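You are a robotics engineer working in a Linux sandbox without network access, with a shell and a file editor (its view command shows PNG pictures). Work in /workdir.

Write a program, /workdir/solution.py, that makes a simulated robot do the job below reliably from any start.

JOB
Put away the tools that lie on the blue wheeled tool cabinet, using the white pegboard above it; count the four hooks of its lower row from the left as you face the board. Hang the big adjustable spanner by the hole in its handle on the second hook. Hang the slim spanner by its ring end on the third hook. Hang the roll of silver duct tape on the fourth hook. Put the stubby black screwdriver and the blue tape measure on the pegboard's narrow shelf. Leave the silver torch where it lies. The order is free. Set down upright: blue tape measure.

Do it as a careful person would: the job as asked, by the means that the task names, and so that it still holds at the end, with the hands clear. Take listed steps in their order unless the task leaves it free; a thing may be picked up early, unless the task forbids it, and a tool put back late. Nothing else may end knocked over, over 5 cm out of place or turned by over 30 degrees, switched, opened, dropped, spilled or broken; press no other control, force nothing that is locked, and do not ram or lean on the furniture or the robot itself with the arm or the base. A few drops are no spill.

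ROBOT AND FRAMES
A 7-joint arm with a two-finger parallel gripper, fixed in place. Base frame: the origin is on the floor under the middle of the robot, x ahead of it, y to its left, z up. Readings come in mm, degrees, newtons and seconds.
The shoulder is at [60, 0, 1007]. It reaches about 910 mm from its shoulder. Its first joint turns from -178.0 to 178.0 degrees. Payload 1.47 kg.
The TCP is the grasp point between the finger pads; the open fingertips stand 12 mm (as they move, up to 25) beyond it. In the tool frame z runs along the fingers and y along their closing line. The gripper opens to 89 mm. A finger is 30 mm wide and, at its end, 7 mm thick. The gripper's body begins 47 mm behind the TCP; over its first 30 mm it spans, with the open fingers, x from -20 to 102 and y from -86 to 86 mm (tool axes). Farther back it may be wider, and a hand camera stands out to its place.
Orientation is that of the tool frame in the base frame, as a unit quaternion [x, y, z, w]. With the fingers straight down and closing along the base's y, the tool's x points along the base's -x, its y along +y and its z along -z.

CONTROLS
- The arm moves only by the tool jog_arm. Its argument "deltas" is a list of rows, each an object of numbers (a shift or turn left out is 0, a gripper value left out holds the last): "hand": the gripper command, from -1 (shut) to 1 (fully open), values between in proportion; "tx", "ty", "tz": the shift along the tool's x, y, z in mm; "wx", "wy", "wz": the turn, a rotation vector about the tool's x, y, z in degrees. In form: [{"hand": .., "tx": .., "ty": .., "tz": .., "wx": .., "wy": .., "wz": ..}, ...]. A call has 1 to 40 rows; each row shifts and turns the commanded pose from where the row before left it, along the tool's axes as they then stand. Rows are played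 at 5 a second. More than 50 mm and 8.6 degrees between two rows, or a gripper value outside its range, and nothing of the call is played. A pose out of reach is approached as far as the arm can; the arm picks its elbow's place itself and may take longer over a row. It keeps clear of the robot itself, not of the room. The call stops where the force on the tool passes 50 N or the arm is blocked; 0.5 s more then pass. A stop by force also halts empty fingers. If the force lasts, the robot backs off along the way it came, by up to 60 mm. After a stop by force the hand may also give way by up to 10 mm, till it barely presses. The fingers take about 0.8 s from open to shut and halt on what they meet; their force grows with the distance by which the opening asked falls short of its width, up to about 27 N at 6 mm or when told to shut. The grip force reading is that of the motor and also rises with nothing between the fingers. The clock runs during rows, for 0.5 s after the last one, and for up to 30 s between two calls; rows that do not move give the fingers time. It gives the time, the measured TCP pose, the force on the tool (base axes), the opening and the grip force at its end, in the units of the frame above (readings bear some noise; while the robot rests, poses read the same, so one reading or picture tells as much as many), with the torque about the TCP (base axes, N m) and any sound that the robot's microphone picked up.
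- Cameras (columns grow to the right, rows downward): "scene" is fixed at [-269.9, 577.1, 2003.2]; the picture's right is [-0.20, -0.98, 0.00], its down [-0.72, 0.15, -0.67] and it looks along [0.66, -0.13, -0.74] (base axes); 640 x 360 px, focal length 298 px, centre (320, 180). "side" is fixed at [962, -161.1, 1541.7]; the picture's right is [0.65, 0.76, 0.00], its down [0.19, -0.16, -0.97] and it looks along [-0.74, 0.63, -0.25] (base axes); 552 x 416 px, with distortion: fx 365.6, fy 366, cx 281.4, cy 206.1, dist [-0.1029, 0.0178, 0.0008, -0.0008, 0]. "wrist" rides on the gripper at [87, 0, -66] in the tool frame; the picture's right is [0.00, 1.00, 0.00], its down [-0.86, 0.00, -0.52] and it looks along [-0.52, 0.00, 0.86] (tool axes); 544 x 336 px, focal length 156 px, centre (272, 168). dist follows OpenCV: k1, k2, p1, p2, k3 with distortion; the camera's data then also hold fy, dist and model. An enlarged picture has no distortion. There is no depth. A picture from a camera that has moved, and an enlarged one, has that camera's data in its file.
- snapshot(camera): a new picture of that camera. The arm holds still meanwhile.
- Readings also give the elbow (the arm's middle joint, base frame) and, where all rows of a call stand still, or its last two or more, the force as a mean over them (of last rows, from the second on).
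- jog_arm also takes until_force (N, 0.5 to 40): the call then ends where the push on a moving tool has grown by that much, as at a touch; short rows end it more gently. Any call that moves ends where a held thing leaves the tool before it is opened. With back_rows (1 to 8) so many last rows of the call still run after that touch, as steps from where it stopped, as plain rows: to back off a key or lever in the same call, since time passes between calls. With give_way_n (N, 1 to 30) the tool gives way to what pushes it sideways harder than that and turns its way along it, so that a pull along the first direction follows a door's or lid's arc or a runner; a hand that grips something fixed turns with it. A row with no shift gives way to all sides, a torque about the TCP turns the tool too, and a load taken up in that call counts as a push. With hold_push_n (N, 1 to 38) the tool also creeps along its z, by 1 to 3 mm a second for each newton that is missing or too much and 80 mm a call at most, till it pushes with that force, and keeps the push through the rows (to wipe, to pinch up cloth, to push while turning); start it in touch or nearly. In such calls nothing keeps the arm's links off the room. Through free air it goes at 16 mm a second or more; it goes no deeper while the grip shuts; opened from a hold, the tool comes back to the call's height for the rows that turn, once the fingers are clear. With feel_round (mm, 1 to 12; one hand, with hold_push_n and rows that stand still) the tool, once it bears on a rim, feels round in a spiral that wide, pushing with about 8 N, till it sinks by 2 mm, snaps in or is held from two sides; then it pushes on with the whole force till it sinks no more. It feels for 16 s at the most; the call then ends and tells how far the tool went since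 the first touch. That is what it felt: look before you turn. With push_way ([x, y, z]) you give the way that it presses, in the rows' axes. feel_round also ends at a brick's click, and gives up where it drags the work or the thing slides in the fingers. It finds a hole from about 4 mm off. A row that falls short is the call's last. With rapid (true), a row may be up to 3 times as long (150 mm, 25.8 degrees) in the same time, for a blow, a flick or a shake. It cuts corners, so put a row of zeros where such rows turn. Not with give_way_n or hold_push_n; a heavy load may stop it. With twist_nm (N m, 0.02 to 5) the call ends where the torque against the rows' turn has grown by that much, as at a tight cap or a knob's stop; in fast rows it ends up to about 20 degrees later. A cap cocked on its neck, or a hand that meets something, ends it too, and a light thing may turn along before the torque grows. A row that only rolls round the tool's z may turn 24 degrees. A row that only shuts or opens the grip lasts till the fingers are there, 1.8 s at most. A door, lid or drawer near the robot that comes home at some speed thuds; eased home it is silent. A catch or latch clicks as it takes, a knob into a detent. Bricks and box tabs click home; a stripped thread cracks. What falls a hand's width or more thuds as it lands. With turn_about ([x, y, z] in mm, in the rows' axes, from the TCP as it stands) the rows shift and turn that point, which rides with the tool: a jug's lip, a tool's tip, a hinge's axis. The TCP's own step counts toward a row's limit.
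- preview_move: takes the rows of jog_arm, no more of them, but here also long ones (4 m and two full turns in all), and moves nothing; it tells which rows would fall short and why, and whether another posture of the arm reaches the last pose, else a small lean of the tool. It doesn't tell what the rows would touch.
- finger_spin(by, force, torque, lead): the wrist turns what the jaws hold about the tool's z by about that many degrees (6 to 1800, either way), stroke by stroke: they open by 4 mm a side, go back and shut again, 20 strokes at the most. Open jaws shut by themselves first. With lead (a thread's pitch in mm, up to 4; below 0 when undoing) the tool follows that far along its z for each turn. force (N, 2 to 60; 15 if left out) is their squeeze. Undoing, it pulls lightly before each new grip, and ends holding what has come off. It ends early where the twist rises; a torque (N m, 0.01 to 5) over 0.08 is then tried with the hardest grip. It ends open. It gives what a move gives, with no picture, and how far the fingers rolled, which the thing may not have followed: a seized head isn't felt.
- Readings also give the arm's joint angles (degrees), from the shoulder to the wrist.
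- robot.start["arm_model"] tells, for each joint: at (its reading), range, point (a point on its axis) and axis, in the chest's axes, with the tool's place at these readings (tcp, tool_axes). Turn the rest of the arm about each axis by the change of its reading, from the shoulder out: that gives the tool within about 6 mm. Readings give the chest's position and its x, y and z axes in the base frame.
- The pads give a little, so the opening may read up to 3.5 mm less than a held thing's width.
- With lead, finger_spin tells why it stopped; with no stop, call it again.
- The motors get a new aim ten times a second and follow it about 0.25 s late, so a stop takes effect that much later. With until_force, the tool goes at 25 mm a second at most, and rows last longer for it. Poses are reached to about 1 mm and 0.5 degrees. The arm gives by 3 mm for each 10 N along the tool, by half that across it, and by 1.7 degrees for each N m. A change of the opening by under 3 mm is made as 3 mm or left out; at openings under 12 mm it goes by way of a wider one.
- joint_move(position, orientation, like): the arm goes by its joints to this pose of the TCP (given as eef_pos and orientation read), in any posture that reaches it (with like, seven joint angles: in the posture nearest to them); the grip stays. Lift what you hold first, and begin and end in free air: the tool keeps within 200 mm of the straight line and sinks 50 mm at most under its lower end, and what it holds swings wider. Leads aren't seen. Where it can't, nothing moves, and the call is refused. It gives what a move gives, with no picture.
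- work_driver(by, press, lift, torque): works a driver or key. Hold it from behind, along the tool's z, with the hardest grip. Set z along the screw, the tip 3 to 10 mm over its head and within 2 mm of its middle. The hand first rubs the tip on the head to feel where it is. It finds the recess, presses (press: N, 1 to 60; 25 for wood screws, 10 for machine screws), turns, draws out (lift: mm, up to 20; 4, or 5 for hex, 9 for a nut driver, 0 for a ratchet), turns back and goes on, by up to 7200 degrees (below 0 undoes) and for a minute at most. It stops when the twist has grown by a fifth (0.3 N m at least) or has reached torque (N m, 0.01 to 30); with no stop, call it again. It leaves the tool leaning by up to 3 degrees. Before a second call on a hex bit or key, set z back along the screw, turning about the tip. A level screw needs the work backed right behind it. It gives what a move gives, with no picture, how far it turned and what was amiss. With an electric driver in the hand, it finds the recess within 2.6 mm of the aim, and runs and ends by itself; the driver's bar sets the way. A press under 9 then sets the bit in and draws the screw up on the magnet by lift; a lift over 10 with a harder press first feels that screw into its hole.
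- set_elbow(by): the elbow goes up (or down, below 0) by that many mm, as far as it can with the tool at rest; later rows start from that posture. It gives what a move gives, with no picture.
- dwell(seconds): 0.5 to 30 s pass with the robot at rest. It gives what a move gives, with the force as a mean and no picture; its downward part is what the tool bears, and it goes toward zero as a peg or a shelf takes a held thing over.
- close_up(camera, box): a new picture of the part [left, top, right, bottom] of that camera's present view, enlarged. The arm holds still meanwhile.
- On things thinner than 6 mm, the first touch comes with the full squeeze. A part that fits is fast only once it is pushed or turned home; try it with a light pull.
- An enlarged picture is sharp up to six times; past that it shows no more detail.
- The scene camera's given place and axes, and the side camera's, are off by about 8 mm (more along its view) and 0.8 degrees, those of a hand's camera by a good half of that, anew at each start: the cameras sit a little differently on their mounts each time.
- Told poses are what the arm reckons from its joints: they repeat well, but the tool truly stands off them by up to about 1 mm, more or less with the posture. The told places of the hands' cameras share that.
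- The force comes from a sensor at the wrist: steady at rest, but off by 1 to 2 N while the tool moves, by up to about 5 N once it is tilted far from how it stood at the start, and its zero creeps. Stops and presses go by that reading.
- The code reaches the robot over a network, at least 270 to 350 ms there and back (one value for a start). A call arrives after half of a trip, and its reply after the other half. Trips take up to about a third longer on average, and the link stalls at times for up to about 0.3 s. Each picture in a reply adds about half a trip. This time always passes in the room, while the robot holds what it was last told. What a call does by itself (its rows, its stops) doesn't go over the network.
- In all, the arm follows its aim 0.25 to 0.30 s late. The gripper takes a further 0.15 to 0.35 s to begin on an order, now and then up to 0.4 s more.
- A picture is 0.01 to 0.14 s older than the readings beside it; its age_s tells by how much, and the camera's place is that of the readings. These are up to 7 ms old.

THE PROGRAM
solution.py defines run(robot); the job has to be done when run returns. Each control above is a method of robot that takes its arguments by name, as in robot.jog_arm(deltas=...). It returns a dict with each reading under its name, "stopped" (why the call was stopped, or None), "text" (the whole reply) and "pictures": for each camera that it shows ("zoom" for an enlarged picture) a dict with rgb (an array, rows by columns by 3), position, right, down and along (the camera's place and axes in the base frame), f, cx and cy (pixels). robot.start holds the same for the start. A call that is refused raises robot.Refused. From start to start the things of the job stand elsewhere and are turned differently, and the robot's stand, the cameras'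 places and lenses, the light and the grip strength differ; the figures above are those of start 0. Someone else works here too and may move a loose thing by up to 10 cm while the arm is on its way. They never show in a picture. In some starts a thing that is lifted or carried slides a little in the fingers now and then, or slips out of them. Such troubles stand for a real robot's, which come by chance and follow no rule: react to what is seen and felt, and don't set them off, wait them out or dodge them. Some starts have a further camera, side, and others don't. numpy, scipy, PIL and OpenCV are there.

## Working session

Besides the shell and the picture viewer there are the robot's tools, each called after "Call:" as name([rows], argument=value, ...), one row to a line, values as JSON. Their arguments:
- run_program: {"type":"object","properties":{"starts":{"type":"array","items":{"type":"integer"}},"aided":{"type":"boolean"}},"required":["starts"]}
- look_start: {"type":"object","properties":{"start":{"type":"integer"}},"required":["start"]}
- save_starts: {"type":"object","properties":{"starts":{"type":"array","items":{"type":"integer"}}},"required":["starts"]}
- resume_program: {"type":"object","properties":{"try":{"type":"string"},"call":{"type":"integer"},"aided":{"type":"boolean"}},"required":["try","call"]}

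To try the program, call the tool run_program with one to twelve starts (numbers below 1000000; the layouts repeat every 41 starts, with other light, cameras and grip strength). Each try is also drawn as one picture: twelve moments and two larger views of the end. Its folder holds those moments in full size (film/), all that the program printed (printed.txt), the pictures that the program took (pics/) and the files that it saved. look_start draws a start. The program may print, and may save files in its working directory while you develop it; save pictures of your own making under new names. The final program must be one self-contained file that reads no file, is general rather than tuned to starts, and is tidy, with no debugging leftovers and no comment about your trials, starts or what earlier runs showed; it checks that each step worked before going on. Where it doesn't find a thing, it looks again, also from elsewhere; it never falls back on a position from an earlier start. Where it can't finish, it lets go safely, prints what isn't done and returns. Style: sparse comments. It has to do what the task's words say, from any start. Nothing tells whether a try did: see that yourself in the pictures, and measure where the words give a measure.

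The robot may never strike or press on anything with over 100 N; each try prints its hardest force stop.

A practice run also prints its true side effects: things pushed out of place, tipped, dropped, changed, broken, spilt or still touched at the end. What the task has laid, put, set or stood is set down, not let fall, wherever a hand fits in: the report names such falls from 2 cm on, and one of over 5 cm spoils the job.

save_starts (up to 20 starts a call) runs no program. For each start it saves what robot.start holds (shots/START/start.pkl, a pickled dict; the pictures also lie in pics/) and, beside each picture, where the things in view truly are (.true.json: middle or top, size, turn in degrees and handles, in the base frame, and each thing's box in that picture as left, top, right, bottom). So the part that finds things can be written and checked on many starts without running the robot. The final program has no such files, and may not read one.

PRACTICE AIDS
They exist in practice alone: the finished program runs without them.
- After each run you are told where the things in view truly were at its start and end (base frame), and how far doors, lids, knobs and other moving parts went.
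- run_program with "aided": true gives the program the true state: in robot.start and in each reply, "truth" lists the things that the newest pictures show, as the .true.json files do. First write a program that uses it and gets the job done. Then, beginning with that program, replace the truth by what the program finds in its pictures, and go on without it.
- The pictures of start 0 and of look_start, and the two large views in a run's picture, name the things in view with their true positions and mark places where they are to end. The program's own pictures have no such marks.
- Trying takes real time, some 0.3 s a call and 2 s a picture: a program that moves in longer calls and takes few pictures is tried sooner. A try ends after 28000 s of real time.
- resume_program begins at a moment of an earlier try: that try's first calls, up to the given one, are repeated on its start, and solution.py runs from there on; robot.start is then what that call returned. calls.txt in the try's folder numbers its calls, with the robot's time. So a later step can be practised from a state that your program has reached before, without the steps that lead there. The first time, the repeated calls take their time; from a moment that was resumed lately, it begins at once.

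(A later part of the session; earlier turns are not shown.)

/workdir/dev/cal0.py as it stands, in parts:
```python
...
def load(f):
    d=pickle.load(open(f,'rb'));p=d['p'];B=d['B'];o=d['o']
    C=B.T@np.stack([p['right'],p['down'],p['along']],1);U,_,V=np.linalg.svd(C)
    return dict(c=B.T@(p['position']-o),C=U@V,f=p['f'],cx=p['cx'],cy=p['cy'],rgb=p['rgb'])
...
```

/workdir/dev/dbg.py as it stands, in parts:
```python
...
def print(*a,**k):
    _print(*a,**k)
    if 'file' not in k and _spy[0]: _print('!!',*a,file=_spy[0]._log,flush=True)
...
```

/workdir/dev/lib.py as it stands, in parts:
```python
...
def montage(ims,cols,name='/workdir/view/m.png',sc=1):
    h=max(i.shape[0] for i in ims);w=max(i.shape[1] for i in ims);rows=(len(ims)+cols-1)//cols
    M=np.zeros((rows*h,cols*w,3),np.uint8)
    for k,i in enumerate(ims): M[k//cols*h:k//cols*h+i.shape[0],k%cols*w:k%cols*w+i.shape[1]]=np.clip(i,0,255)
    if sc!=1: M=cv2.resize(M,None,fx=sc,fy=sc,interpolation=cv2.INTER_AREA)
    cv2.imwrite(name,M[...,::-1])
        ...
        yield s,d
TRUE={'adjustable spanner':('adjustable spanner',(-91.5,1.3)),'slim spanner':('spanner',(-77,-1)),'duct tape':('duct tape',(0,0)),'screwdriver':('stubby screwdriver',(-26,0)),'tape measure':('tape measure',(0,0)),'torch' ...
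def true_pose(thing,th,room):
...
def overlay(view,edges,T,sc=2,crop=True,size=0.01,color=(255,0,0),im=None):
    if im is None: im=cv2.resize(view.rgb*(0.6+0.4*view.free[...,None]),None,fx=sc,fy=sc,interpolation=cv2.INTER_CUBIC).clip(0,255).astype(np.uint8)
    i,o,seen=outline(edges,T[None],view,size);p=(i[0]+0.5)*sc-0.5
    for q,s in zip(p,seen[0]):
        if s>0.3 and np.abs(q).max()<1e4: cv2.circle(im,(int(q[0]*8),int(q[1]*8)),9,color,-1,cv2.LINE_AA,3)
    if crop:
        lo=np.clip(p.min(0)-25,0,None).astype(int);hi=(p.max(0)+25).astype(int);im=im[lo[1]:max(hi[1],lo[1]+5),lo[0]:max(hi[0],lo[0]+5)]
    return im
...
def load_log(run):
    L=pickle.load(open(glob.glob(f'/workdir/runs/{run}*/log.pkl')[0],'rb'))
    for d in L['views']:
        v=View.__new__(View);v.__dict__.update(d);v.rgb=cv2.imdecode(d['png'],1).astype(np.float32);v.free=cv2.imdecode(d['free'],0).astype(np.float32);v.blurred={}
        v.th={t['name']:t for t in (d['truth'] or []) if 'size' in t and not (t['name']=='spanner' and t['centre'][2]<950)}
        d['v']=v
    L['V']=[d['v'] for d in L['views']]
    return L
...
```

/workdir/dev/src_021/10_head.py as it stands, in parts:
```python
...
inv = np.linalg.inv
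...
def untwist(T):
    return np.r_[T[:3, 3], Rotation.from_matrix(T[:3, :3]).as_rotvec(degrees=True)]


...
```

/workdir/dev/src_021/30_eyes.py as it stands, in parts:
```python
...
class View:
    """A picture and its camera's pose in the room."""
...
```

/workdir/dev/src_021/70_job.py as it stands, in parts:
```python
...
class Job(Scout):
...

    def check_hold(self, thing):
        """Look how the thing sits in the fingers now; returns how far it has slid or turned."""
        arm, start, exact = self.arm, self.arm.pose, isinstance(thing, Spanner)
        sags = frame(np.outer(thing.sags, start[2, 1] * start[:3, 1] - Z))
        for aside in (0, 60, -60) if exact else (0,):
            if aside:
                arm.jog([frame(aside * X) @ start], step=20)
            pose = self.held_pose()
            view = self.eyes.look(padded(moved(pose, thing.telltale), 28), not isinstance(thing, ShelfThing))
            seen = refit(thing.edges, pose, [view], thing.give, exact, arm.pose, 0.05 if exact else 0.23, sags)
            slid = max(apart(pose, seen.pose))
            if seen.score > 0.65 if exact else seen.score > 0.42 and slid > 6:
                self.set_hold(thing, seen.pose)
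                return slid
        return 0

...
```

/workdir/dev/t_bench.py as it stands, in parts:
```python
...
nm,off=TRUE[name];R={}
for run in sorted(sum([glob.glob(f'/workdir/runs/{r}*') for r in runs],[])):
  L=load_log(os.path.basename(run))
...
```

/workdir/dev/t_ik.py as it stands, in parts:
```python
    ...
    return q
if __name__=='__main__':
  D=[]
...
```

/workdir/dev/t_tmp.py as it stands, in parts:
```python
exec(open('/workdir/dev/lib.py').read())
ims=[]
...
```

```bash
cd /workdir/dev; cat > t_sp.py <<'E'
exec(open('/workdir/dev/lib.py').read())
# in-hand views of the spanners without a slide, with the pose from the pick
def spanner_views(name):
    cache=f'/tmp/sp_{name[:4]}.pkl'
    if not os.path.exists(cache):
      D=[]
      for run in sorted(sum([glob.glob(f'/workdir/runs/{r}*') for r in '016,017,019,020,021'.split(',')],[])):
        if not os.path.exists(run+'/log.pkl'): continue
        L=load_log(os.path.basename(run));prev=None
        for f in L['fits']:
            if f['where'][0]!=name: continue
            if 'check_hold' in f['where'][1] and prev and 'pick' in prev['where'][1]:
                v=L['V'][f['views'][0]]
                D.append((os.path.basename(run),v.id,{k:x for k,x in v.__dict__.items() if k not in('v',)},f['start'],f['edges'],f['score'],f['pose']))
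            prev=f
      pickle.dump(D,open(cache,'wb'))
    out=[]
    for run,i,d,start,edges,score,pose in pickle.load(open(cache,'rb')):
        v=View.__new__(View);v.__dict__.update(d);out.append((run,v,start,edges,score,pose))
    return out
if __name__=='__main__':
  ims=[]
  for name in('adjustable spanner','slim spanner'):
    D=spanner_views(name);print(name,len(D))
    for run,v,start,edges,score,pose in D: print(run,v.id,f'{score:.2f}',untwist(inv(start)@pose).round(1))
    for run,v,start,edges,score,pose in D[-4:]: ims.append(overlay(v,edges,start,2,False)[:,300:-300])
  montage(ims,4)
E
python3 t_sp.py | awk '{printf "%s | ", $0; if (NR%2==0) print ""}'
```

```text
adjustable spanner 45 | 016_start1 51 0.36 [ 0.2 -0.8 -0.  -0.2 -0.1  0.3] | 
016_start3 37 0.48 [ 0.3  1.2 -0.1  0.2 -0.1 -0.4] | 016_start4 39 0.38 [-0.3  0.3  0.6  0.   0.3 -0.2] | 
016_start5 32 0.35 [-0.1  0.2  0.4 -0.   0.2 -0.1] | 016_start5 42 0.47 [-0.  -0.2  0.4 -0.   0.2 -0.1] | 
017_start11 42 0.73 [-0.2  0.5  0.7  0.1  0.3 -0.2] | 017_start13 48 0.74 [ 0.2  0.   0.1 -0.   0.  -0.1] | 
017_start23 56 0.76 [ 0.1 -0.1  0.2  0.1  0.1  0.1] | 017_start6 34 0.72 [-0.2  0.   1.  -0.   0.4 -0.1] | 
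017_start7 31 0.69 [-0.4 -1.9  0.9 -0.4  0.4  0.6] | 017_start8 40 0.75 [ 0.2  0.1  0.4 -0.   0.1 -0.2] | 
019_start12 39 0.65 [-0.2 -0.1  0.6 -0.1  0.3 -0.1] | 019_start14 34 0.81 [ 0.5  0.2 -0.6  0.  -0.3 -0.1] | 
019_start15 49 0.79 [ 0.2 -0.9  0.1 -0.1 -0.   0.3] | 019_start16 46 0.71 [-0.1  0.5  0.9  0.1  0.4 -0.1] | 
019_start6 34 0.71 [-0.   1.2  1.   0.1  0.4 -0.4] | 019_start9 37 0.62 [ 0.8  0.  -1.3 -0.  -0.6  0. ] | 
019_start9 48 0.78 [-0.  -0.   0.6 -0.   0.3  0. ] | 020_start0 67 0.47 [ 0.5  0.1 -1.1  0.1 -0.4 -0.1] | 
020_start10 32 0.68 [-0.9 -1.4  1.8 -0.   0.8  0.7] | 020_start16 31 0.74 [ 0.2 -0.2  0.2 -0.1  0.1  0.1] | 
020_start17 50 0.72 [ 1.1 -1.2 -1.3 -0.1 -0.7  0.5] | 020_start19 31 0.79 [ 0.   0.4  0.4  0.2  0.1 -0. ] | 
020_start20 47 0.81 [ 1.  -1.6 -1.  -0.1 -0.6  0.5] | 020_start20 52 0.73 [ 0.1 -0.3  0.2 -0.   0.1  0.2] | 
020_start21 54 0.78 [ 1.1  1.2 -1.3  0.3 -0.6 -0. ] | 020_start22 39 0.71 [ 0.3  0.4  0.6 -0.3  0.2 -0.4] | 
020_start24 32 0.67 [ 1.  -0.6 -1.7  0.1 -0.9  0.4] | 020_start25 41 0.69 [ 0.1 -0.1  0.3  0.1  0.1  0.2] | 
020_start26 42 0.76 [-0.  -0.7  0.4 -0.1  0.2  0.1] | 020_start27 34 0.79 [-0.1 -0.2  0.6  0.   0.2  0.1] | 
021_start17 39 0.77 [ 0.1 -0.3  0.8 -0.   0.3  0.1] | 021_start18 34 0.76 [-0.   0.1  0.4  0.1  0.2  0.1] | 
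021_start21 48 0.79 [-0.8  0.5  1.7  0.1  0.8 -0. ] | 021_start24 49 0.76 [ 0.1 -0.4  0.8 -0.   0.3  0.1] | 
021_start26 52 0.78 [-0.  -0.   0.5  0.   0.2  0. ] | 021_start28 31 0.76 [-0.2 -0.1  0.8 -0.   0.3  0.1] | 
021_start29 33 0.78 [-0.   0.   0.6  0.1  0.2  0.1] | 021_start29 43 0.77 [-0.2 -0.   1.1  0.1  0.4  0.1] | 
021_start29 51 0.77 [-0.2 -0.1  1.   0.   0.4  0.1] | 021_start30 31 0.73 [-0.7 -0.7  1.5 -0.1  0.7  0.3] | 
021_start31 38 0.79 [-0.2 -0.3  0.8 -0.   0.3  0.1] | 021_start32 31 0.68 [-0.2 -0.   0.7 -0.1  0.3 -0.2] | 
021_start33 56 0.70 [-0.1 -0.   0.4 -0.1  0.1  0. ] | 021_start34 55 0.58 [ 1.2 -0.  -2.1 -0.1 -1.1  0.1] | 
slim spanner 50 | 016_start1 57 0.77 [-0.7 -1.1  0.7 -0.2  0.4  0.3] | 
016_start1 61 0.38 [ 0.5  0.2 -0.5  0.1 -0.3 -0. ] | 016_start3 43 0.43 [-0.  -0.1  0.4  0.   0.2  0.1] | 
016_start4 53 0.53 [ 0.1  0.1 -0.   0.1 -0.  -0. ] | 016_start5 48 0.80 [ 0.3 -1.5  0.1 -0.3  0.   0.5] | 
017_start11 48 0.80 [ 0.1 -0.7  0.  -0.1 -0.   0.3] | 017_start11 77 0.72 [ 1.2 -0.4 -1.   0.  -0.6  0.3] | 
017_start13 63 0.70 [ 0.4 -0.9 -0.4 -0.1 -0.2  0.5] | 017_start23 62 0.79 [-0.2 -0.6  0.3 -0.1  0.1  0.2] | 
017_start6 40 0.45 [-0.5  0.4  0.8  0.2  0.2  0. ] | 017_start6 46 0.78 [ 0.2  0.1 -0.   0.1 -0.   0.1] | 
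017_start7 37 0.70 [-0.2 -0.1  0.3  0.1  0.2  0.4] | 017_start8 46 0.75 [-0.   0.1  0.1  0.1  0.   0.1] | 
019_start12 46 0.75 [ 0.4 -1.2 -0.2 -0.1 -0.1  0.5] | 019_start14 40 0.76 [ 0.2  0.1  0.2 -0.1  0.  -0.1] | 
019_start15 55 0.73 [ 0.1  0.  -0.1  0.1 -0.   0.2] | 019_start15 65 0.73 [-0.1  0.9  0.2  0.2  0.1 -0.2] | 
019_start16 52 0.73 [-0.1 -0.8  0.2 -0.1  0.1  0.4] | 019_start6 40 0.40 [-0.1  0.9  0.5  0.4  0.4 -0.1] | 
019_start6 54 0.78 [-0.1  0.4  0.2  0.   0.1 -0.2] | 019_start9 54 0.74 [-0.1 -0.1  0.3  0.1  0.2  0.2] | 
020_start0 95 0.78 [ 0.4 -0.9  0.1 -0.2  0.1  0.3] | 020_start10 38 0.72 [-0.1  1.1  0.3  0.2  0.1 -0.3] | 
020_start16 46 0.73 [ 0.1 -0.2  0.   0.  -0.   0.1] | 020_start17 78 0.72 [-0.2  0.1  0.2  0.1  0.1  0. ] | 
020_start19 37 0.73 [ 0.3 -0.  -0.1  0.  -0.1  0.1] | 020_start20 67 0.73 [0.  0.2 0.2 0.1 0.1 0. ] | 
020_start21 60 0.71 [-0.3 -0.1  0.4 -0.   0.2 -0. ] | 020_start21 80 0.70 [ 0.1  0.5  0.   0.2 -0.  -0.2] | 
020_start22 47 0.72 [ 0.  -0.2  0.3  0.   0.1  0.1] | 020_start24 39 0.73 [ 0.5 -0.4 -0.3  0.  -0.2  0.4] | 
020_start25 47 0.76 [-0.9 -0.7  1.  -0.1  0.6  0.3] | 020_start26 50 0.24 [ 0.4  0.5 -0.6 -0.  -0.2 -0.2] | 
020_start26 56 0.76 [-0.  -1.1  0.3 -0.2  0.1  0.4] | 020_start26 67 0.19 [ 0.3 -1.  -0.1  0.2 -0.1  1. ] | 
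020_start26 88 0.73 [ 0.  -0.2  0.3  0.1  0.1  0.2] | 020_start27 40 0.64 [ 1.   0.7 -0.2  0.2 -0.2 -0.2] | 
021_start17 45 0.70 [0.2 0.  0.  0.1 0.  0.2] | 021_start18 40 0.70 [-0.5  0.8  0.6  0.2  0.3 -0.2] | 
021_start21 66 0.70 [ 0.3  0.1  0.6  0.   0.1 -0.2] | 021_start24 167 0.74 [ 0.7 -0.8 -0.3 -0.2 -0.2  0.5] | 
021_start26 58 0.25 [ 0.4  0.1 -0.6  0.1 -0.4  0.2] | 021_start26 74 0.76 [-0.1 -0.7  0.3 -0.1  0.1  0.4] | 
021_start28 37 0.72 [ 0.2 -0.  -0.   0.1 -0.1  0.1] | 021_start29 57 0.78 [ 0.3 -0.6 -0.2 -0.2 -0.1  0.2] | 
021_start30 37 0.74 [ 0.1 -1.   0.1 -0.1  0.   0.5] | 021_start31 44 0.73 [-0.   0.1  0.2  0.   0.1  0. ] | 
021_start32 37 0.72 [-1.2 -0.4  1.2  0.   0.8  0.1] | 021_start33 62 0.75 [ 1.5  1.4 -1.7  0.4 -0.9 -0.3] | 
021_start34 77 0.70 [ 1.6  0.5 -1.8  0.4 -1.   0. ] | 
```

View /workdir/view/m.png

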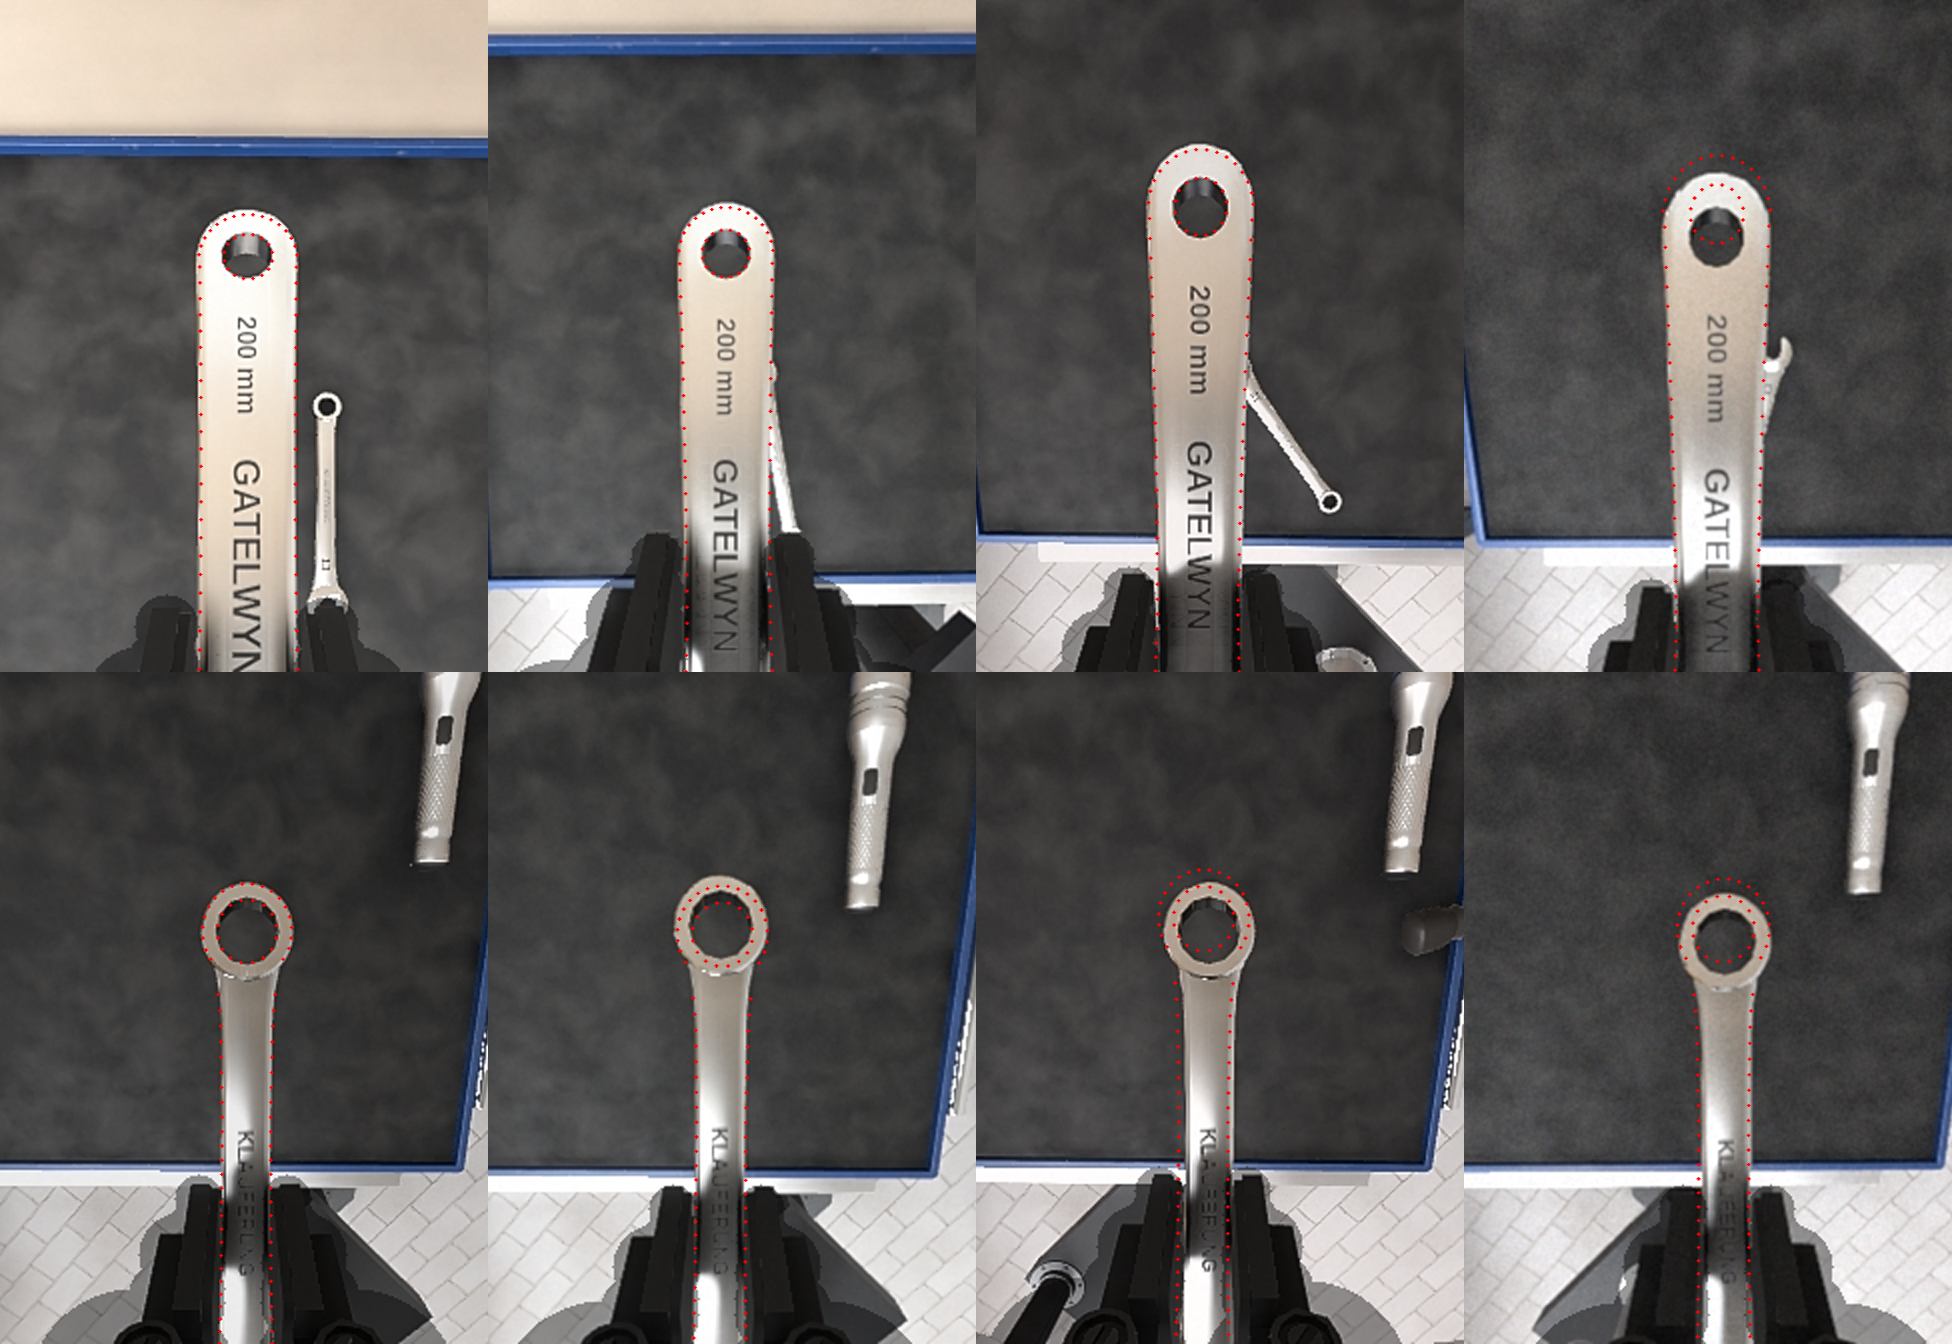

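```bash
cd /workdir/dev; wc -l src/*; cat src/10_head.py src/20_arm.py
```

```text
  150 src/10_head.py
  330 src/20_arm.py
  167 src/30_eyes.py
  129 src/35_edges.py
  222 src/40_things.py
  127 src/50_find.py
  154 src/60_plan.py
  133 src/65_scout.py
  259 src/70_job.py
 1671 total
"""Put the tools on the cabinet away on the pegboard.

Work is done in a room frame: x runs right along the board, y into the board
(its face is y = 0) and z up from the floor. Lengths are in mm, angles in degrees.
"""
import copy
from collections import namedtuple

import cv2
import numpy as np
from scipy import ndimage
from scipy.optimize import least_squares
from scipy.spatial.transform import Rotation

X, Y, Z = np.eye(3)
inv = np.linalg.inv
rng = np.random.default_rng(0)

MAT = 960.0
CABINET, CABINET_Y = np.array([337.0, 226.0]), -208.0
RIM_WIDTH, RIM_HEIGHT = 6.5, 12.0
PEG_PITCH = 25.4
SHELF_Y, SHELF_Z, SHELF_DEPTH = -47.0, 1228.0, 86.0
HOOK_XS = PEG_PITCH * np.array([-14.5, -4.5, 4.5, 14.5])
HOOK_REACH, HOOK_RISE, TIP_LENGTH = 74.0, 9.8, 19.5
TIP_WAY = np.array([0, -0.438, 0.899])


class Trouble(Exception):
    """A step did not work out."""


class Lost(Trouble):
    """The carried thing has left the fingers."""


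class Regrip(Trouble):
    """The carried thing has to be laid down and taken anew."""


class Moved(Trouble):
    """The things on the mat are not where they were seen."""


# ---------------------------------------------------------------- geometry

def unit(v):
    v = np.asarray(v, float)
    return v / np.maximum(np.linalg.norm(v, axis=-1, keepdims=True), 1e-9)


def frame(p=(0, 0, 0), R=np.eye(3)):
    p, R = np.asarray(p, float), np.asarray(R, float)
    T = np.zeros(np.broadcast_shapes(p.shape[:-1], R.shape[:-2]) + (4, 4))
    T[..., :3, :3], T[..., :3, 3], T[..., 3, 3] = R, p, 1
    return T


def spin(axis, angle):
    a = np.radians(angle)
    i, j = (axis + 1) % 3, (axis + 2) % 3
    R = np.zeros(np.shape(a) + (3, 3))
    R[..., axis, axis] = 1
    R[..., i, i] = R[..., j, j] = np.cos(a)
    R[..., j, i], R[..., i, j] = np.sin(a), -np.sin(a)
    return R


def turn(axis, angle):
    return frame(R=spin(axis, angle))


def twist(v):
    """Frames from rows of a shift and a rotation vector."""
    v = np.asarray(v, float)
    return frame(v[..., :3], Rotation.from_rotvec(v[..., 3:], degrees=True).as_matrix())


def untwist(T):
    return np.r_[T[:3, 3], Rotation.from_matrix(T[:3, :3]).as_rotvec(degrees=True)]


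def apart(A, B):
    """Distance and angle between two poses."""
    d = untwist(inv(A) @ B)
    return np.linalg.norm(d[:3]), np.linalg.norm(d[3:])


def axes(z, x):
    z = unit(z)
    x = unit(x - np.dot(x, z) * z)
    return np.stack([x, np.cross(z, x), z], 1)


def moved(T, points):
    return np.asarray(points, float) @ np.swapaxes(T[..., :3, :3], -1, -2) + T[..., None, :3, 3]


def at(T, point):
    return T[..., :3, :3] @ np.asarray(point, float) + T[..., :3, 3]


def between(A, B, step, angle):
    """Poses from after A up to B, no more than a step or an angle apart."""
    d = untwist(inv(A) @ B)
    n = int(np.ceil(max(np.linalg.norm(d[:3]) / step, np.linalg.norm(d[3:]) / angle, 1e-6)))
    return list(A @ twist(np.arange(1, n + 1)[:, None] / n * d))


def heading(v):
    return np.degrees(np.arctan2(v[1], v[0]))


def grid(*ranges):
    return np.stack(np.meshgrid(*ranges, indexing="ij"), -1).reshape(-1, len(ranges)).astype(float)


def level(T, z):
    return frame((*T[:2, 3], z), spin(2, heading(T[:, 0])))


def block(low, high):
    """An obstacle: middle, half sizes, yaw and corner radius in plan."""
    low, high = np.array(low, float), np.array(high, float)
    return np.r_[(low + high) / 2, (high - low) / 2, 0, 0]


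def gaps(balls, blocks):
    """For each ball (x, y, z, radius), its distance from the nearest block."""
    bx, by, bz, radius = np.moveaxis(balls, -1, 0).astype(np.float32, order="C")
    best = np.full_like(bx, 1e6)
    for x, y, z, hx, hy, hz, yaw, r in np.array(blocks, np.float32):
        c, s = np.cos(np.radians(yaw)), np.sin(np.radians(yaw))
        dx, dy = (c * (bx - x) + s * (by - y), c * (by - y) - s * (bx - x)) if yaw else (bx - x, by - y)
        plan = np.maximum(np.abs(dx) - (hx - r), 0) ** 2 + np.maximum(np.abs(dy) - (hy - r), 0) ** 2
        if r:
            plan = np.maximum(np.sqrt(plan) - r, 0) ** 2
        best = np.minimum(best, plan + np.maximum(np.abs(bz - z) - hz, 0) ** 2)
    return np.sqrt(best) - radius


def padded(points, margin):
    return (np.asarray(points)[:, None] + grid(*[(-margin, margin)] * 3)).reshape(-1, 3)


def carried(T, balls):
    p = moved(T, balls[:, :3])
    return np.concatenate([p, np.broadcast_to(balls[:, 3:], p.shape[:-1] + (1,))], -1)


# ---------------------------------------------------------------- the arm

SHOULDER = np.array([60.0, 0, 1007])
UPPER, FORE, WRIST = np.array([[52.5, 0, 293], [-77.5, 0, 342.5], [-76, 0, 246.8]])
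FLIP = np.diag([-1.0, -1, 1])
OPEN = 88.9
ROW_KEYS = ("tx", "ty", "tz", "wx", "wy", "wz")
CRAMPED, SHORT = "there is no room for the arm", "the arm falls short"
MAST = [block((-140, 130, 700), (-60, 210, 1500)), block((-135, 80, 1495), (15, 260, 1595))]
COLUMN = [block((-10, -70, 600), (130, 70, 1070))]
UPPER_BALLS = np.array([[20, 0, 170, 70], [52, 0, 250, 62], [52, 45, 293, 62], [52, -45, 293, 62]], float)
FORE_BALLS = np.array([[-77, 0, z, 50] for z in (90, 150, 210)]
                      + [[0, -70, 0, 52], [-38, -80, 42, 46], [-77, -80, 90, 48], [-77, -40, 100, 48]], float)
YOKE_BALLS = np.array([[0, s * y, z, r] for s in (-1, 1) for y, z, r in ((35, -85, 42), (50, -40, 40), (48, 0, 44))], float)
WRIST_BALLS = np.array([[0, 0, 0, 48], [-40, 0, 10, 50], [-76, 0, -5, 50], [-76, 0, 35, 46]], float)
WRIST_SWING = np.array([[0, 0, -WRIST[2], 140]])


def finger_tip(width):
    """How far the fingertips stand beyond the TCP at an opening."""
    return np.sqrt(55.0 ** 2 - (35.5 - (OPEN - width) / 2) ** 2) - 30


def hand_balls(width):
    tip, w = finger_tip(width), width / 2
    side = [(x, w + 4, tip - z, 4) for x in (-11, 0, 11) for z in (4, 13)]
    side += [(x, w + 7, tip - z, 7) for x in (-8, 8) for z in (20, 33)]
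    side += [(0, w + 13, tip - 47, 15), (0, 44 + 0.8 * w, -44 - 0.6 * w, 12), (0, 30 + w, -40 - 0.3 * w, 12),
             (0, 31, -69, 24), (0, 25, -100, 31), (0, 17, -135, 38), (-45, 8, -100, 21)]
    middle = [(0, 0, -69, 24), (0, 0, -175, 41), (0, -45, -175, 14), (95, 0, -88, 24), (62, 0, -116, 14)]
    return np.array(side + [(x, -y, z, r) for x, y, z, r in side] + middle, float)


def links(q):
    """Frames of the upper arm, forearm, wrist yoke, wrist and tool in the base frame."""
    R3 = spin(2, q[..., 0]) @ spin(1, q[..., 1]) @ spin(2, q[..., 2])
    R4 = R3 @ spin(1, q[..., 3])
    R5 = R4 @ spin(2, q[..., 4])
    R6 = R5 @ spin(1, q[..., 5])
    elbow = SHOULDER + R3 @ UPPER
    wrist = elbow + R4 @ FORE
    return (frame(SHOULDER, R3), frame(elbow, R4), frame(wrist, R5), frame(wrist, R6),
            frame(wrist + R6 @ WRIST, R6 @ spin(2, q[..., 6]) @ FLIP))


def solve(T, limits):
    """Joint angles that give a tool pose, sampled over the last joint."""
    q7 = np.arange(limits[6, 0], limits[6, 1], 2.0)
    R6 = T[:3, :3] @ FLIP @ spin(2, -q7)
    wrist = T[:3, 3] - SHOULDER - R6 @ WRIST
    a, b = np.linalg.norm(UPPER), np.linalg.norm(FORE)
    bend = ((wrist ** 2).sum(1) - a * a - b * b) / (2 * a * b)
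    q7, R6, wrist, bend = (v[np.abs(bend) < 0.985] for v in (q7, R6, wrist, bend))
    q4 = np.degrees(np.arccos(bend) + np.arctan2(UPPER[0], UPPER[2]) - np.arctan2(FORE[0], FORE[2]))
    R4 = spin(1, q4)
    w, w3 = unit(wrist), unit(UPPER + R4 @ FORE)
    cone = (w3 * R4[:, :, 2]).sum(1)
    f3 = unit(R4[:, :, 2] - cone[:, None] * w3)
    lean = (R6[:, :, 1] * w).sum(1)
    e1 = unit(R6[:, :, 1] - lean[:, None] * w)
    swivel = -cone * lean / np.sqrt((1 - cone ** 2) * (1 - lean ** 2) + 1e-12)
    found = []
    for side in (1, -1):
        f = swivel[:, None] * e1 + side * np.sqrt(np.clip(1 - swivel ** 2, 0, 1))[:, None] * np.cross(w, e1)
        R3 = np.stack([w, f, np.cross(w, f)], 2) @ np.stack([w3, f3, np.cross(w3, f3)], 1)
        M = np.swapaxes(R3 @ R4, 1, 2) @ R6
        for s in (1, -1):
            q = np.degrees([np.arctan2(s * R3[:, 1, 2], s * R3[:, 0, 2]), s * np.arccos(np.clip(R3[:, 2, 2], -1, 1)),
                            np.arctan2(s * R3[:, 2, 1], -s * R3[:, 2, 0]), np.radians(q4),
                            np.arctan2(-M[:, 0, 1], M[:, 1, 1]), np.arctan2(-M[:, 2, 0], M[:, 2, 2]), np.radians(q7)])
            found.append(q.T[np.abs(swivel) < 1])
    q = np.concatenate(found)
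    return q[((q > limits[:, 0]) & (q < limits[:, 1])).all(1)]


def follow(q, poses, stops):
    """The postures along tool poses, as the robot turns its joints as little as it can."""
    track = []
    for T in np.repeat(poses, 2, 0):
        upper, fore, yoke, wrist, tool = links(q)
        shafts = np.stack([0 * q[..., :3] + Z, spin(2, q[..., 0])[..., 1], upper[..., :3, 2], fore[..., :3, 1],
                           yoke[..., :3, 2], wrist[..., :3, 1], tool[..., :3, 2]], -2)
        levers = tool[..., None, :3, 3] - np.stack([upper, upper, upper, fore, yoke, wrist, tool], -3)[..., :3, 3]
        effect = np.concatenate([np.cross(shafts, levers) / 300, shafts], -1)
        miss = np.concatenate([(T - tool)[..., :3, 3] / 300, np.cross(tool[..., :3, :3], T[:3, :3], axis=-2).sum(-1) / 2], -1)
        for _ in range(2):
            step = np.degrees(effect @ np.linalg.solve(np.swapaxes(effect, -1, -2) @ effect + 1e-4 * np.eye(6), miss[..., None]))[..., 0]
            effect = effect * np.where(step > 0, q < stops[:, 1], q > stops[:, 0])[..., None]
        q = np.clip(q + step / np.maximum(np.abs(step).max(-1, keepdims=True) / 20, 1), *stops.T)
        track.append(q)
    return np.array(track[1::2])


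def shortened(path, passable):
    for _ in range(80):
        if len(path) == 2:
            break
        i = rng.integers(1, len(path) - 1)
        q = path[i] + rng.random(7) * 0.6 * ((path[i - 1] + path[i + 1]) / 2 - path[i])
        if passable(path[i - 1], path[i + 1]):
            del path[i]
        elif passable(path[i - 1], q) and passable(q, path[i + 1]):
            path[i] = q
    return path


def arm_balls(q):
    return np.concatenate([carried(T, b) for T, b in zip(links(q), (UPPER_BALLS, FORE_BALLS, YOKE_BALLS, WRIST_BALLS))], -2)


def own_gap(q):
    balls = arm_balls(q)
    return np.minimum(gaps(balls, MAST).min(-1), gaps(balls[..., len(UPPER_BALLS) + len(FORE_BALLS):, :], COLUMN).min(-1))


class Arm:
    """Moves the robot in the room frame, clear of the blocks, and on long ways also of the fences."""

    def __init__(self, robot):
        self.robot, self.reading = robot, robot.start
        self.stops = np.array(robot.start["arm_model"]["range"], float)
        self.limits = self.stops + [8, -8]
        self.room = np.eye(4)
        self.blocks, self.fences = [], []
        self.load = None
        self.held_width = None

    @property
    def pose(self):
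        R = Rotation.from_quat(self.reading["orientation"]).as_matrix()
        return inv(self.room) @ frame(self.reading["eef_pos"], R)

    @property
    def joints(self):
        return np.array(self.reading["joint angles"], float)

    @property
    def width(self):
        return self.reading["width"]

    @property
    def force(self):
        return self.room[:3, :3].T @ np.array(self.reading.get("mean force", self.reading["contact_force"]))

    def tool_balls(self, width=None, load=None):
        balls = hand_balls(self.width if width is None else width)
        load = self.load if load is None else load
        return balls if load is None else np.vstack([balls, load])

    def arm_gap(self, q, blocks):
        balls = arm_balls(q)
        balls[..., :3] = moved(inv(self.room), balls[..., :3])
        return gaps(balls, blocks).min(-1)

    def margins(self, q):
        """How far postures keep from the robot itself, the blocks and the fences, and how well a load keeps over the mat."""
        tool, balls = links(q)[4], self.tool_balls()
        own = np.min([own_gap(q), gaps(carried(tool, balls), MAST + COLUMN).min(-1) - 20,
                      4 * (150 - q[..., 3]), 4 * (160 - q[..., 5])], 0)
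        tool = inv(self.room) @ tool
        room = [np.minimum(gaps(carried(tool, balls), b).min(-1), self.arm_gap(q, b)) for b in (self.blocks, self.fences)]
        x, y, z = np.moveaxis(tool[..., :3, 3], -1, 0)
        edge = np.min([CABINET[0] - np.abs(x), y - CABINET_Y + CABINET[1], MAT + 500 - z], 0)
        return np.stack([own, *room, edge + 1e3 * (self.load is None)], -1)

    def strain(self, q):
        """A cost for postures with a low elbow, a stretched arm, a straight wrist or a joint near its stop."""
        room = np.minimum(q - self.limits[:, 0], self.limits[:, 1] - q)
        return (np.clip(25 - room, 0, None).sum(-1) * 3 + np.clip(np.abs(q[..., 3] - 90) - 30, 0, None) * 3
                + np.clip(18 - np.abs(q[..., 5]), 0, None) * 2 + (1300 - links(q)[1][..., 2, 3]) * 0.5)

    def handy_postures(self, T, blocks):
        q = solve(T, self.limits)
        q = q[np.unique(np.round(q / 25), axis=0, return_index=True)[1]]
        q = q[np.minimum(own_gap(q), self.arm_gap(q, blocks)) > 8]
        return q[np.argsort(self.strain(q))[:60]]

    def course(self, q, poses, blocks):
        """For postures that begin a way through the poses: whether the arm gets through, and at what cost."""
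        poses = self.room @ np.array(poses[:1] + [T for a, b in zip(poses, poses[1:]) for T in between(a, b, 30, 3)])
        track = follow(q, poses, self.stops)
        miss = (np.abs(links(track)[4] - poses[:, None]) * (100, 100, 100, 1)).max((2, 3))
        track = track[::-2]
        gap = np.minimum(own_gap(track), self.arm_gap(track, blocks)).min(0)
        free = ((track > self.stops[:, 0] + 2) & (track < self.stops[:, 1] - 2)).all((0, 2))
        good = free & (gap > 8) & (miss.max(0) < 10) & (miss[-1] < 2)
        return good, self.strain(track).max(0) + np.clip(50 - gap, 0, None) * 2 + 200 * ~good

    def postures(self, poses, blocks, bound=1e4):
        """Postures to begin a way through the poses in, and their costs, which take in those of the postures near by."""
        for T in (poses[-1], poses[0]):
            q = self.handy_postures(self.room @ T, blocks)
            if not len(q) or self.strain(q[0]) > bound:
                return q[:0], np.zeros(0)
        good, cost = self.course(q, poses, blocks)
        weight = np.exp(-((q[good, None] - q) ** 2).sum(2) / 40 ** 2)
        return q[good], weight @ cost / weight.sum(1)

    def route(self, goal):
        """Postures that lead to the goal, by growing a tree from each end."""
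        ends = np.array([self.joints, goal])
        slack, need = self.margins(ends) - 1, np.full(4, 25.0)

        def advance(a, b):
            q = np.linspace(a, b, int(np.abs(b - a).max() / 2) + 2)
            floor = (slack + 0.5 * np.abs(q[:, None] - ends).max(2, keepdims=True)).min(1)
            bad = (self.margins(q) < np.minimum(floor, need)).any(1)
            return q[int(0.8 * bad.argmax())] if bad.any() else b

        trees = [[ends[0]]], [[ends[1]]]
        for n in range(600):
            need[3] = 25 - max(n - 200, 0) / 2
            aim = np.clip(ends[0] + rng.random() * (goal - ends[0]) + rng.normal(0, 15 + n / 8, 7), *self.limits.T) if n else goal
            for tree in trees if n % 2 else trees[::-1]:
                path = min(tree, key=lambda p: np.linalg.norm(p[-1] - aim))
                tree.append(path + [advance(path[-1], aim)])
                met, aim = tree[-1][-1] is aim, tree[-1][-1]
            if met:
                return shortened(trees[0][-1] + trees[1][-1][-2::-1], lambda a, b: advance(a, b) is b)
        raise Trouble("no clear way for the arm")

    def take(self, reply):
        self.reading = reply
        if self.load is not None and (self.width < self.held_width * 0.55 or "left the tool" in (reply["stopped"] or "")):
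            self.held_width = self.load = None
            raise Lost("it slipped out of the fingers")
        return reply["stopped"]

    def nearest(self, postures, costs):
        return postures[(costs + np.linalg.norm(postures - self.joints, axis=1)).argmin()]

    def travel(self, goals, costs):
        """Go to the tool pose that the postures share, planning anew if the elbow goes its own way."""
        target = inv(self.room) @ links(goals[0])[4]
        stuck = 0
        for _ in range(14):
            way = self.route(self.nearest(goals, costs))
            dense = np.concatenate([np.linspace(a, b, int(np.abs(b - a).max()) + 2)[1:] for a, b in zip(way, way[1:])])
            poses = inv(self.room) @ links(dense)[4]
            step, angle = (40, 8) if self.load is None else (25, 6)
            rows, last = [], self.pose
            for i in range(len(poses)):
                ahead = apart(last, poses[min(i + 1, len(poses) - 1)])
                if i == len(poses) - 1 or ahead[0] > step or ahead[1] > angle:
                    rows.append(i)
                    last = poses[i]
            for n in range(0, len(rows), 12):
                leg = rows[n:n + 12]
                stop = self.jog(poses[leg], 49, 8.5)
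                if stop and "force" in stop:
                    raise Trouble(f"the arm was stopped on its way ({stop})")
                self.raise_elbow(dense[leg[-1]])
                if not self.is_at(poses[leg[-1]]):
                    stuck += 1
                    if stuck > 1:
                        self.repose(dense[leg[-1]])
                    break
                if leg[-1] != rows[-1] and np.abs(self.joints - dense[leg[-1]]).max() > 30:
                    break
            if self.is_at(target):
                return
        raise Trouble("the arm does not get there")

    def is_at(self, T):
        distance, angle = apart(self.pose, T)
        return distance < 5 and angle < 2.5

    def raise_elbow(self, q):
        """Bring the elbow up to where a posture has it, if the wrist has room to swing."""
        rise = links(q)[1][2, 3] - self.reading["elbow"][2]
        if rise > 40 and gaps(carried(self.pose, WRIST_SWING), self.blocks).min() > 0:
            self.take(self.robot.set_elbow(by=float(rise)))

    def repose(self, q):
        """Let the robot change to a posture by its joints, which is only safe in free air."""
        T = links(q)[4]
        if self.margins(np.array([q, self.joints]))[:, :3].min() > 70:
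            try:
                self.take(self.robot.joint_move(position=T[:3, 3].tolist(), like=q.tolist(),
                                                orientation=Rotation.from_matrix(T[:3, :3]).as_quat().tolist()))
            except self.robot.Refused:
                pass

    def reach(self, poses):
        """Go to the handiest of several tool poses; earlier ones are preferred."""
        options = []
        for rank, T in enumerate(poses):
            if gaps(carried(T, self.tool_balls()), self.blocks + self.fences).min() > 20:
                q, cost = self.postures([T], self.blocks + self.fences)
                if len(q):
                    options.append(((cost + np.linalg.norm(q - self.joints, axis=1)).min() + 6 * rank, q, cost))
        if not options:
            raise Trouble("a pose is out of reach")
        self.travel(*min(options, key=lambda o: o[0])[1:])

    def jog(self, poses, step=12.0, angle=4.0, keep=5.0, **options):
        """Go in straight lines through the poses while the arm keeps clear; returns why it stopped, if it did."""
        path = [self.pose]
        for T in poses:
            path += between(path[-1], T, step, angle)
        while len(path) > 1:
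            gap = self.arm_gap(follow(self.joints, self.room @ np.array(path[:41]), self.stops), self.blocks)
            count = np.logical_and.accumulate(gap[1:] > min(keep, gap[0] - 1)).sum()
            if not count:
                return CRAMPED
            rows = [dict(zip(ROW_KEYS, untwist(inv(a) @ b).tolist())) for a, b in zip(path[:count], path[1:])]
            stop = self.take(self.robot.jog_arm(deltas=rows, **options))
            if stop or not self.is_at(path[count]):
                return stop or SHORT
            path = path[count:]
        return None

    def feel(self, T, force, step=12.0):
        """Go to a pose until a touch; returns whether there was one."""
        stop = self.jog([T], step, until_force=force)
        if stop and "force" not in stop:
            raise Trouble(stop)
        return bool(stop)

    def shifted(self, v):
        return frame(v) @ self.pose

    def rest(self, seconds=0.5):
        self.take(self.robot.dwell(seconds=seconds))
        return self.force

    def set_width(self, width):
        self.take(self.robot.jog_arm(deltas=[{"hand": float(np.clip(2 * width / OPEN - 1, -1, 1))}]))
```

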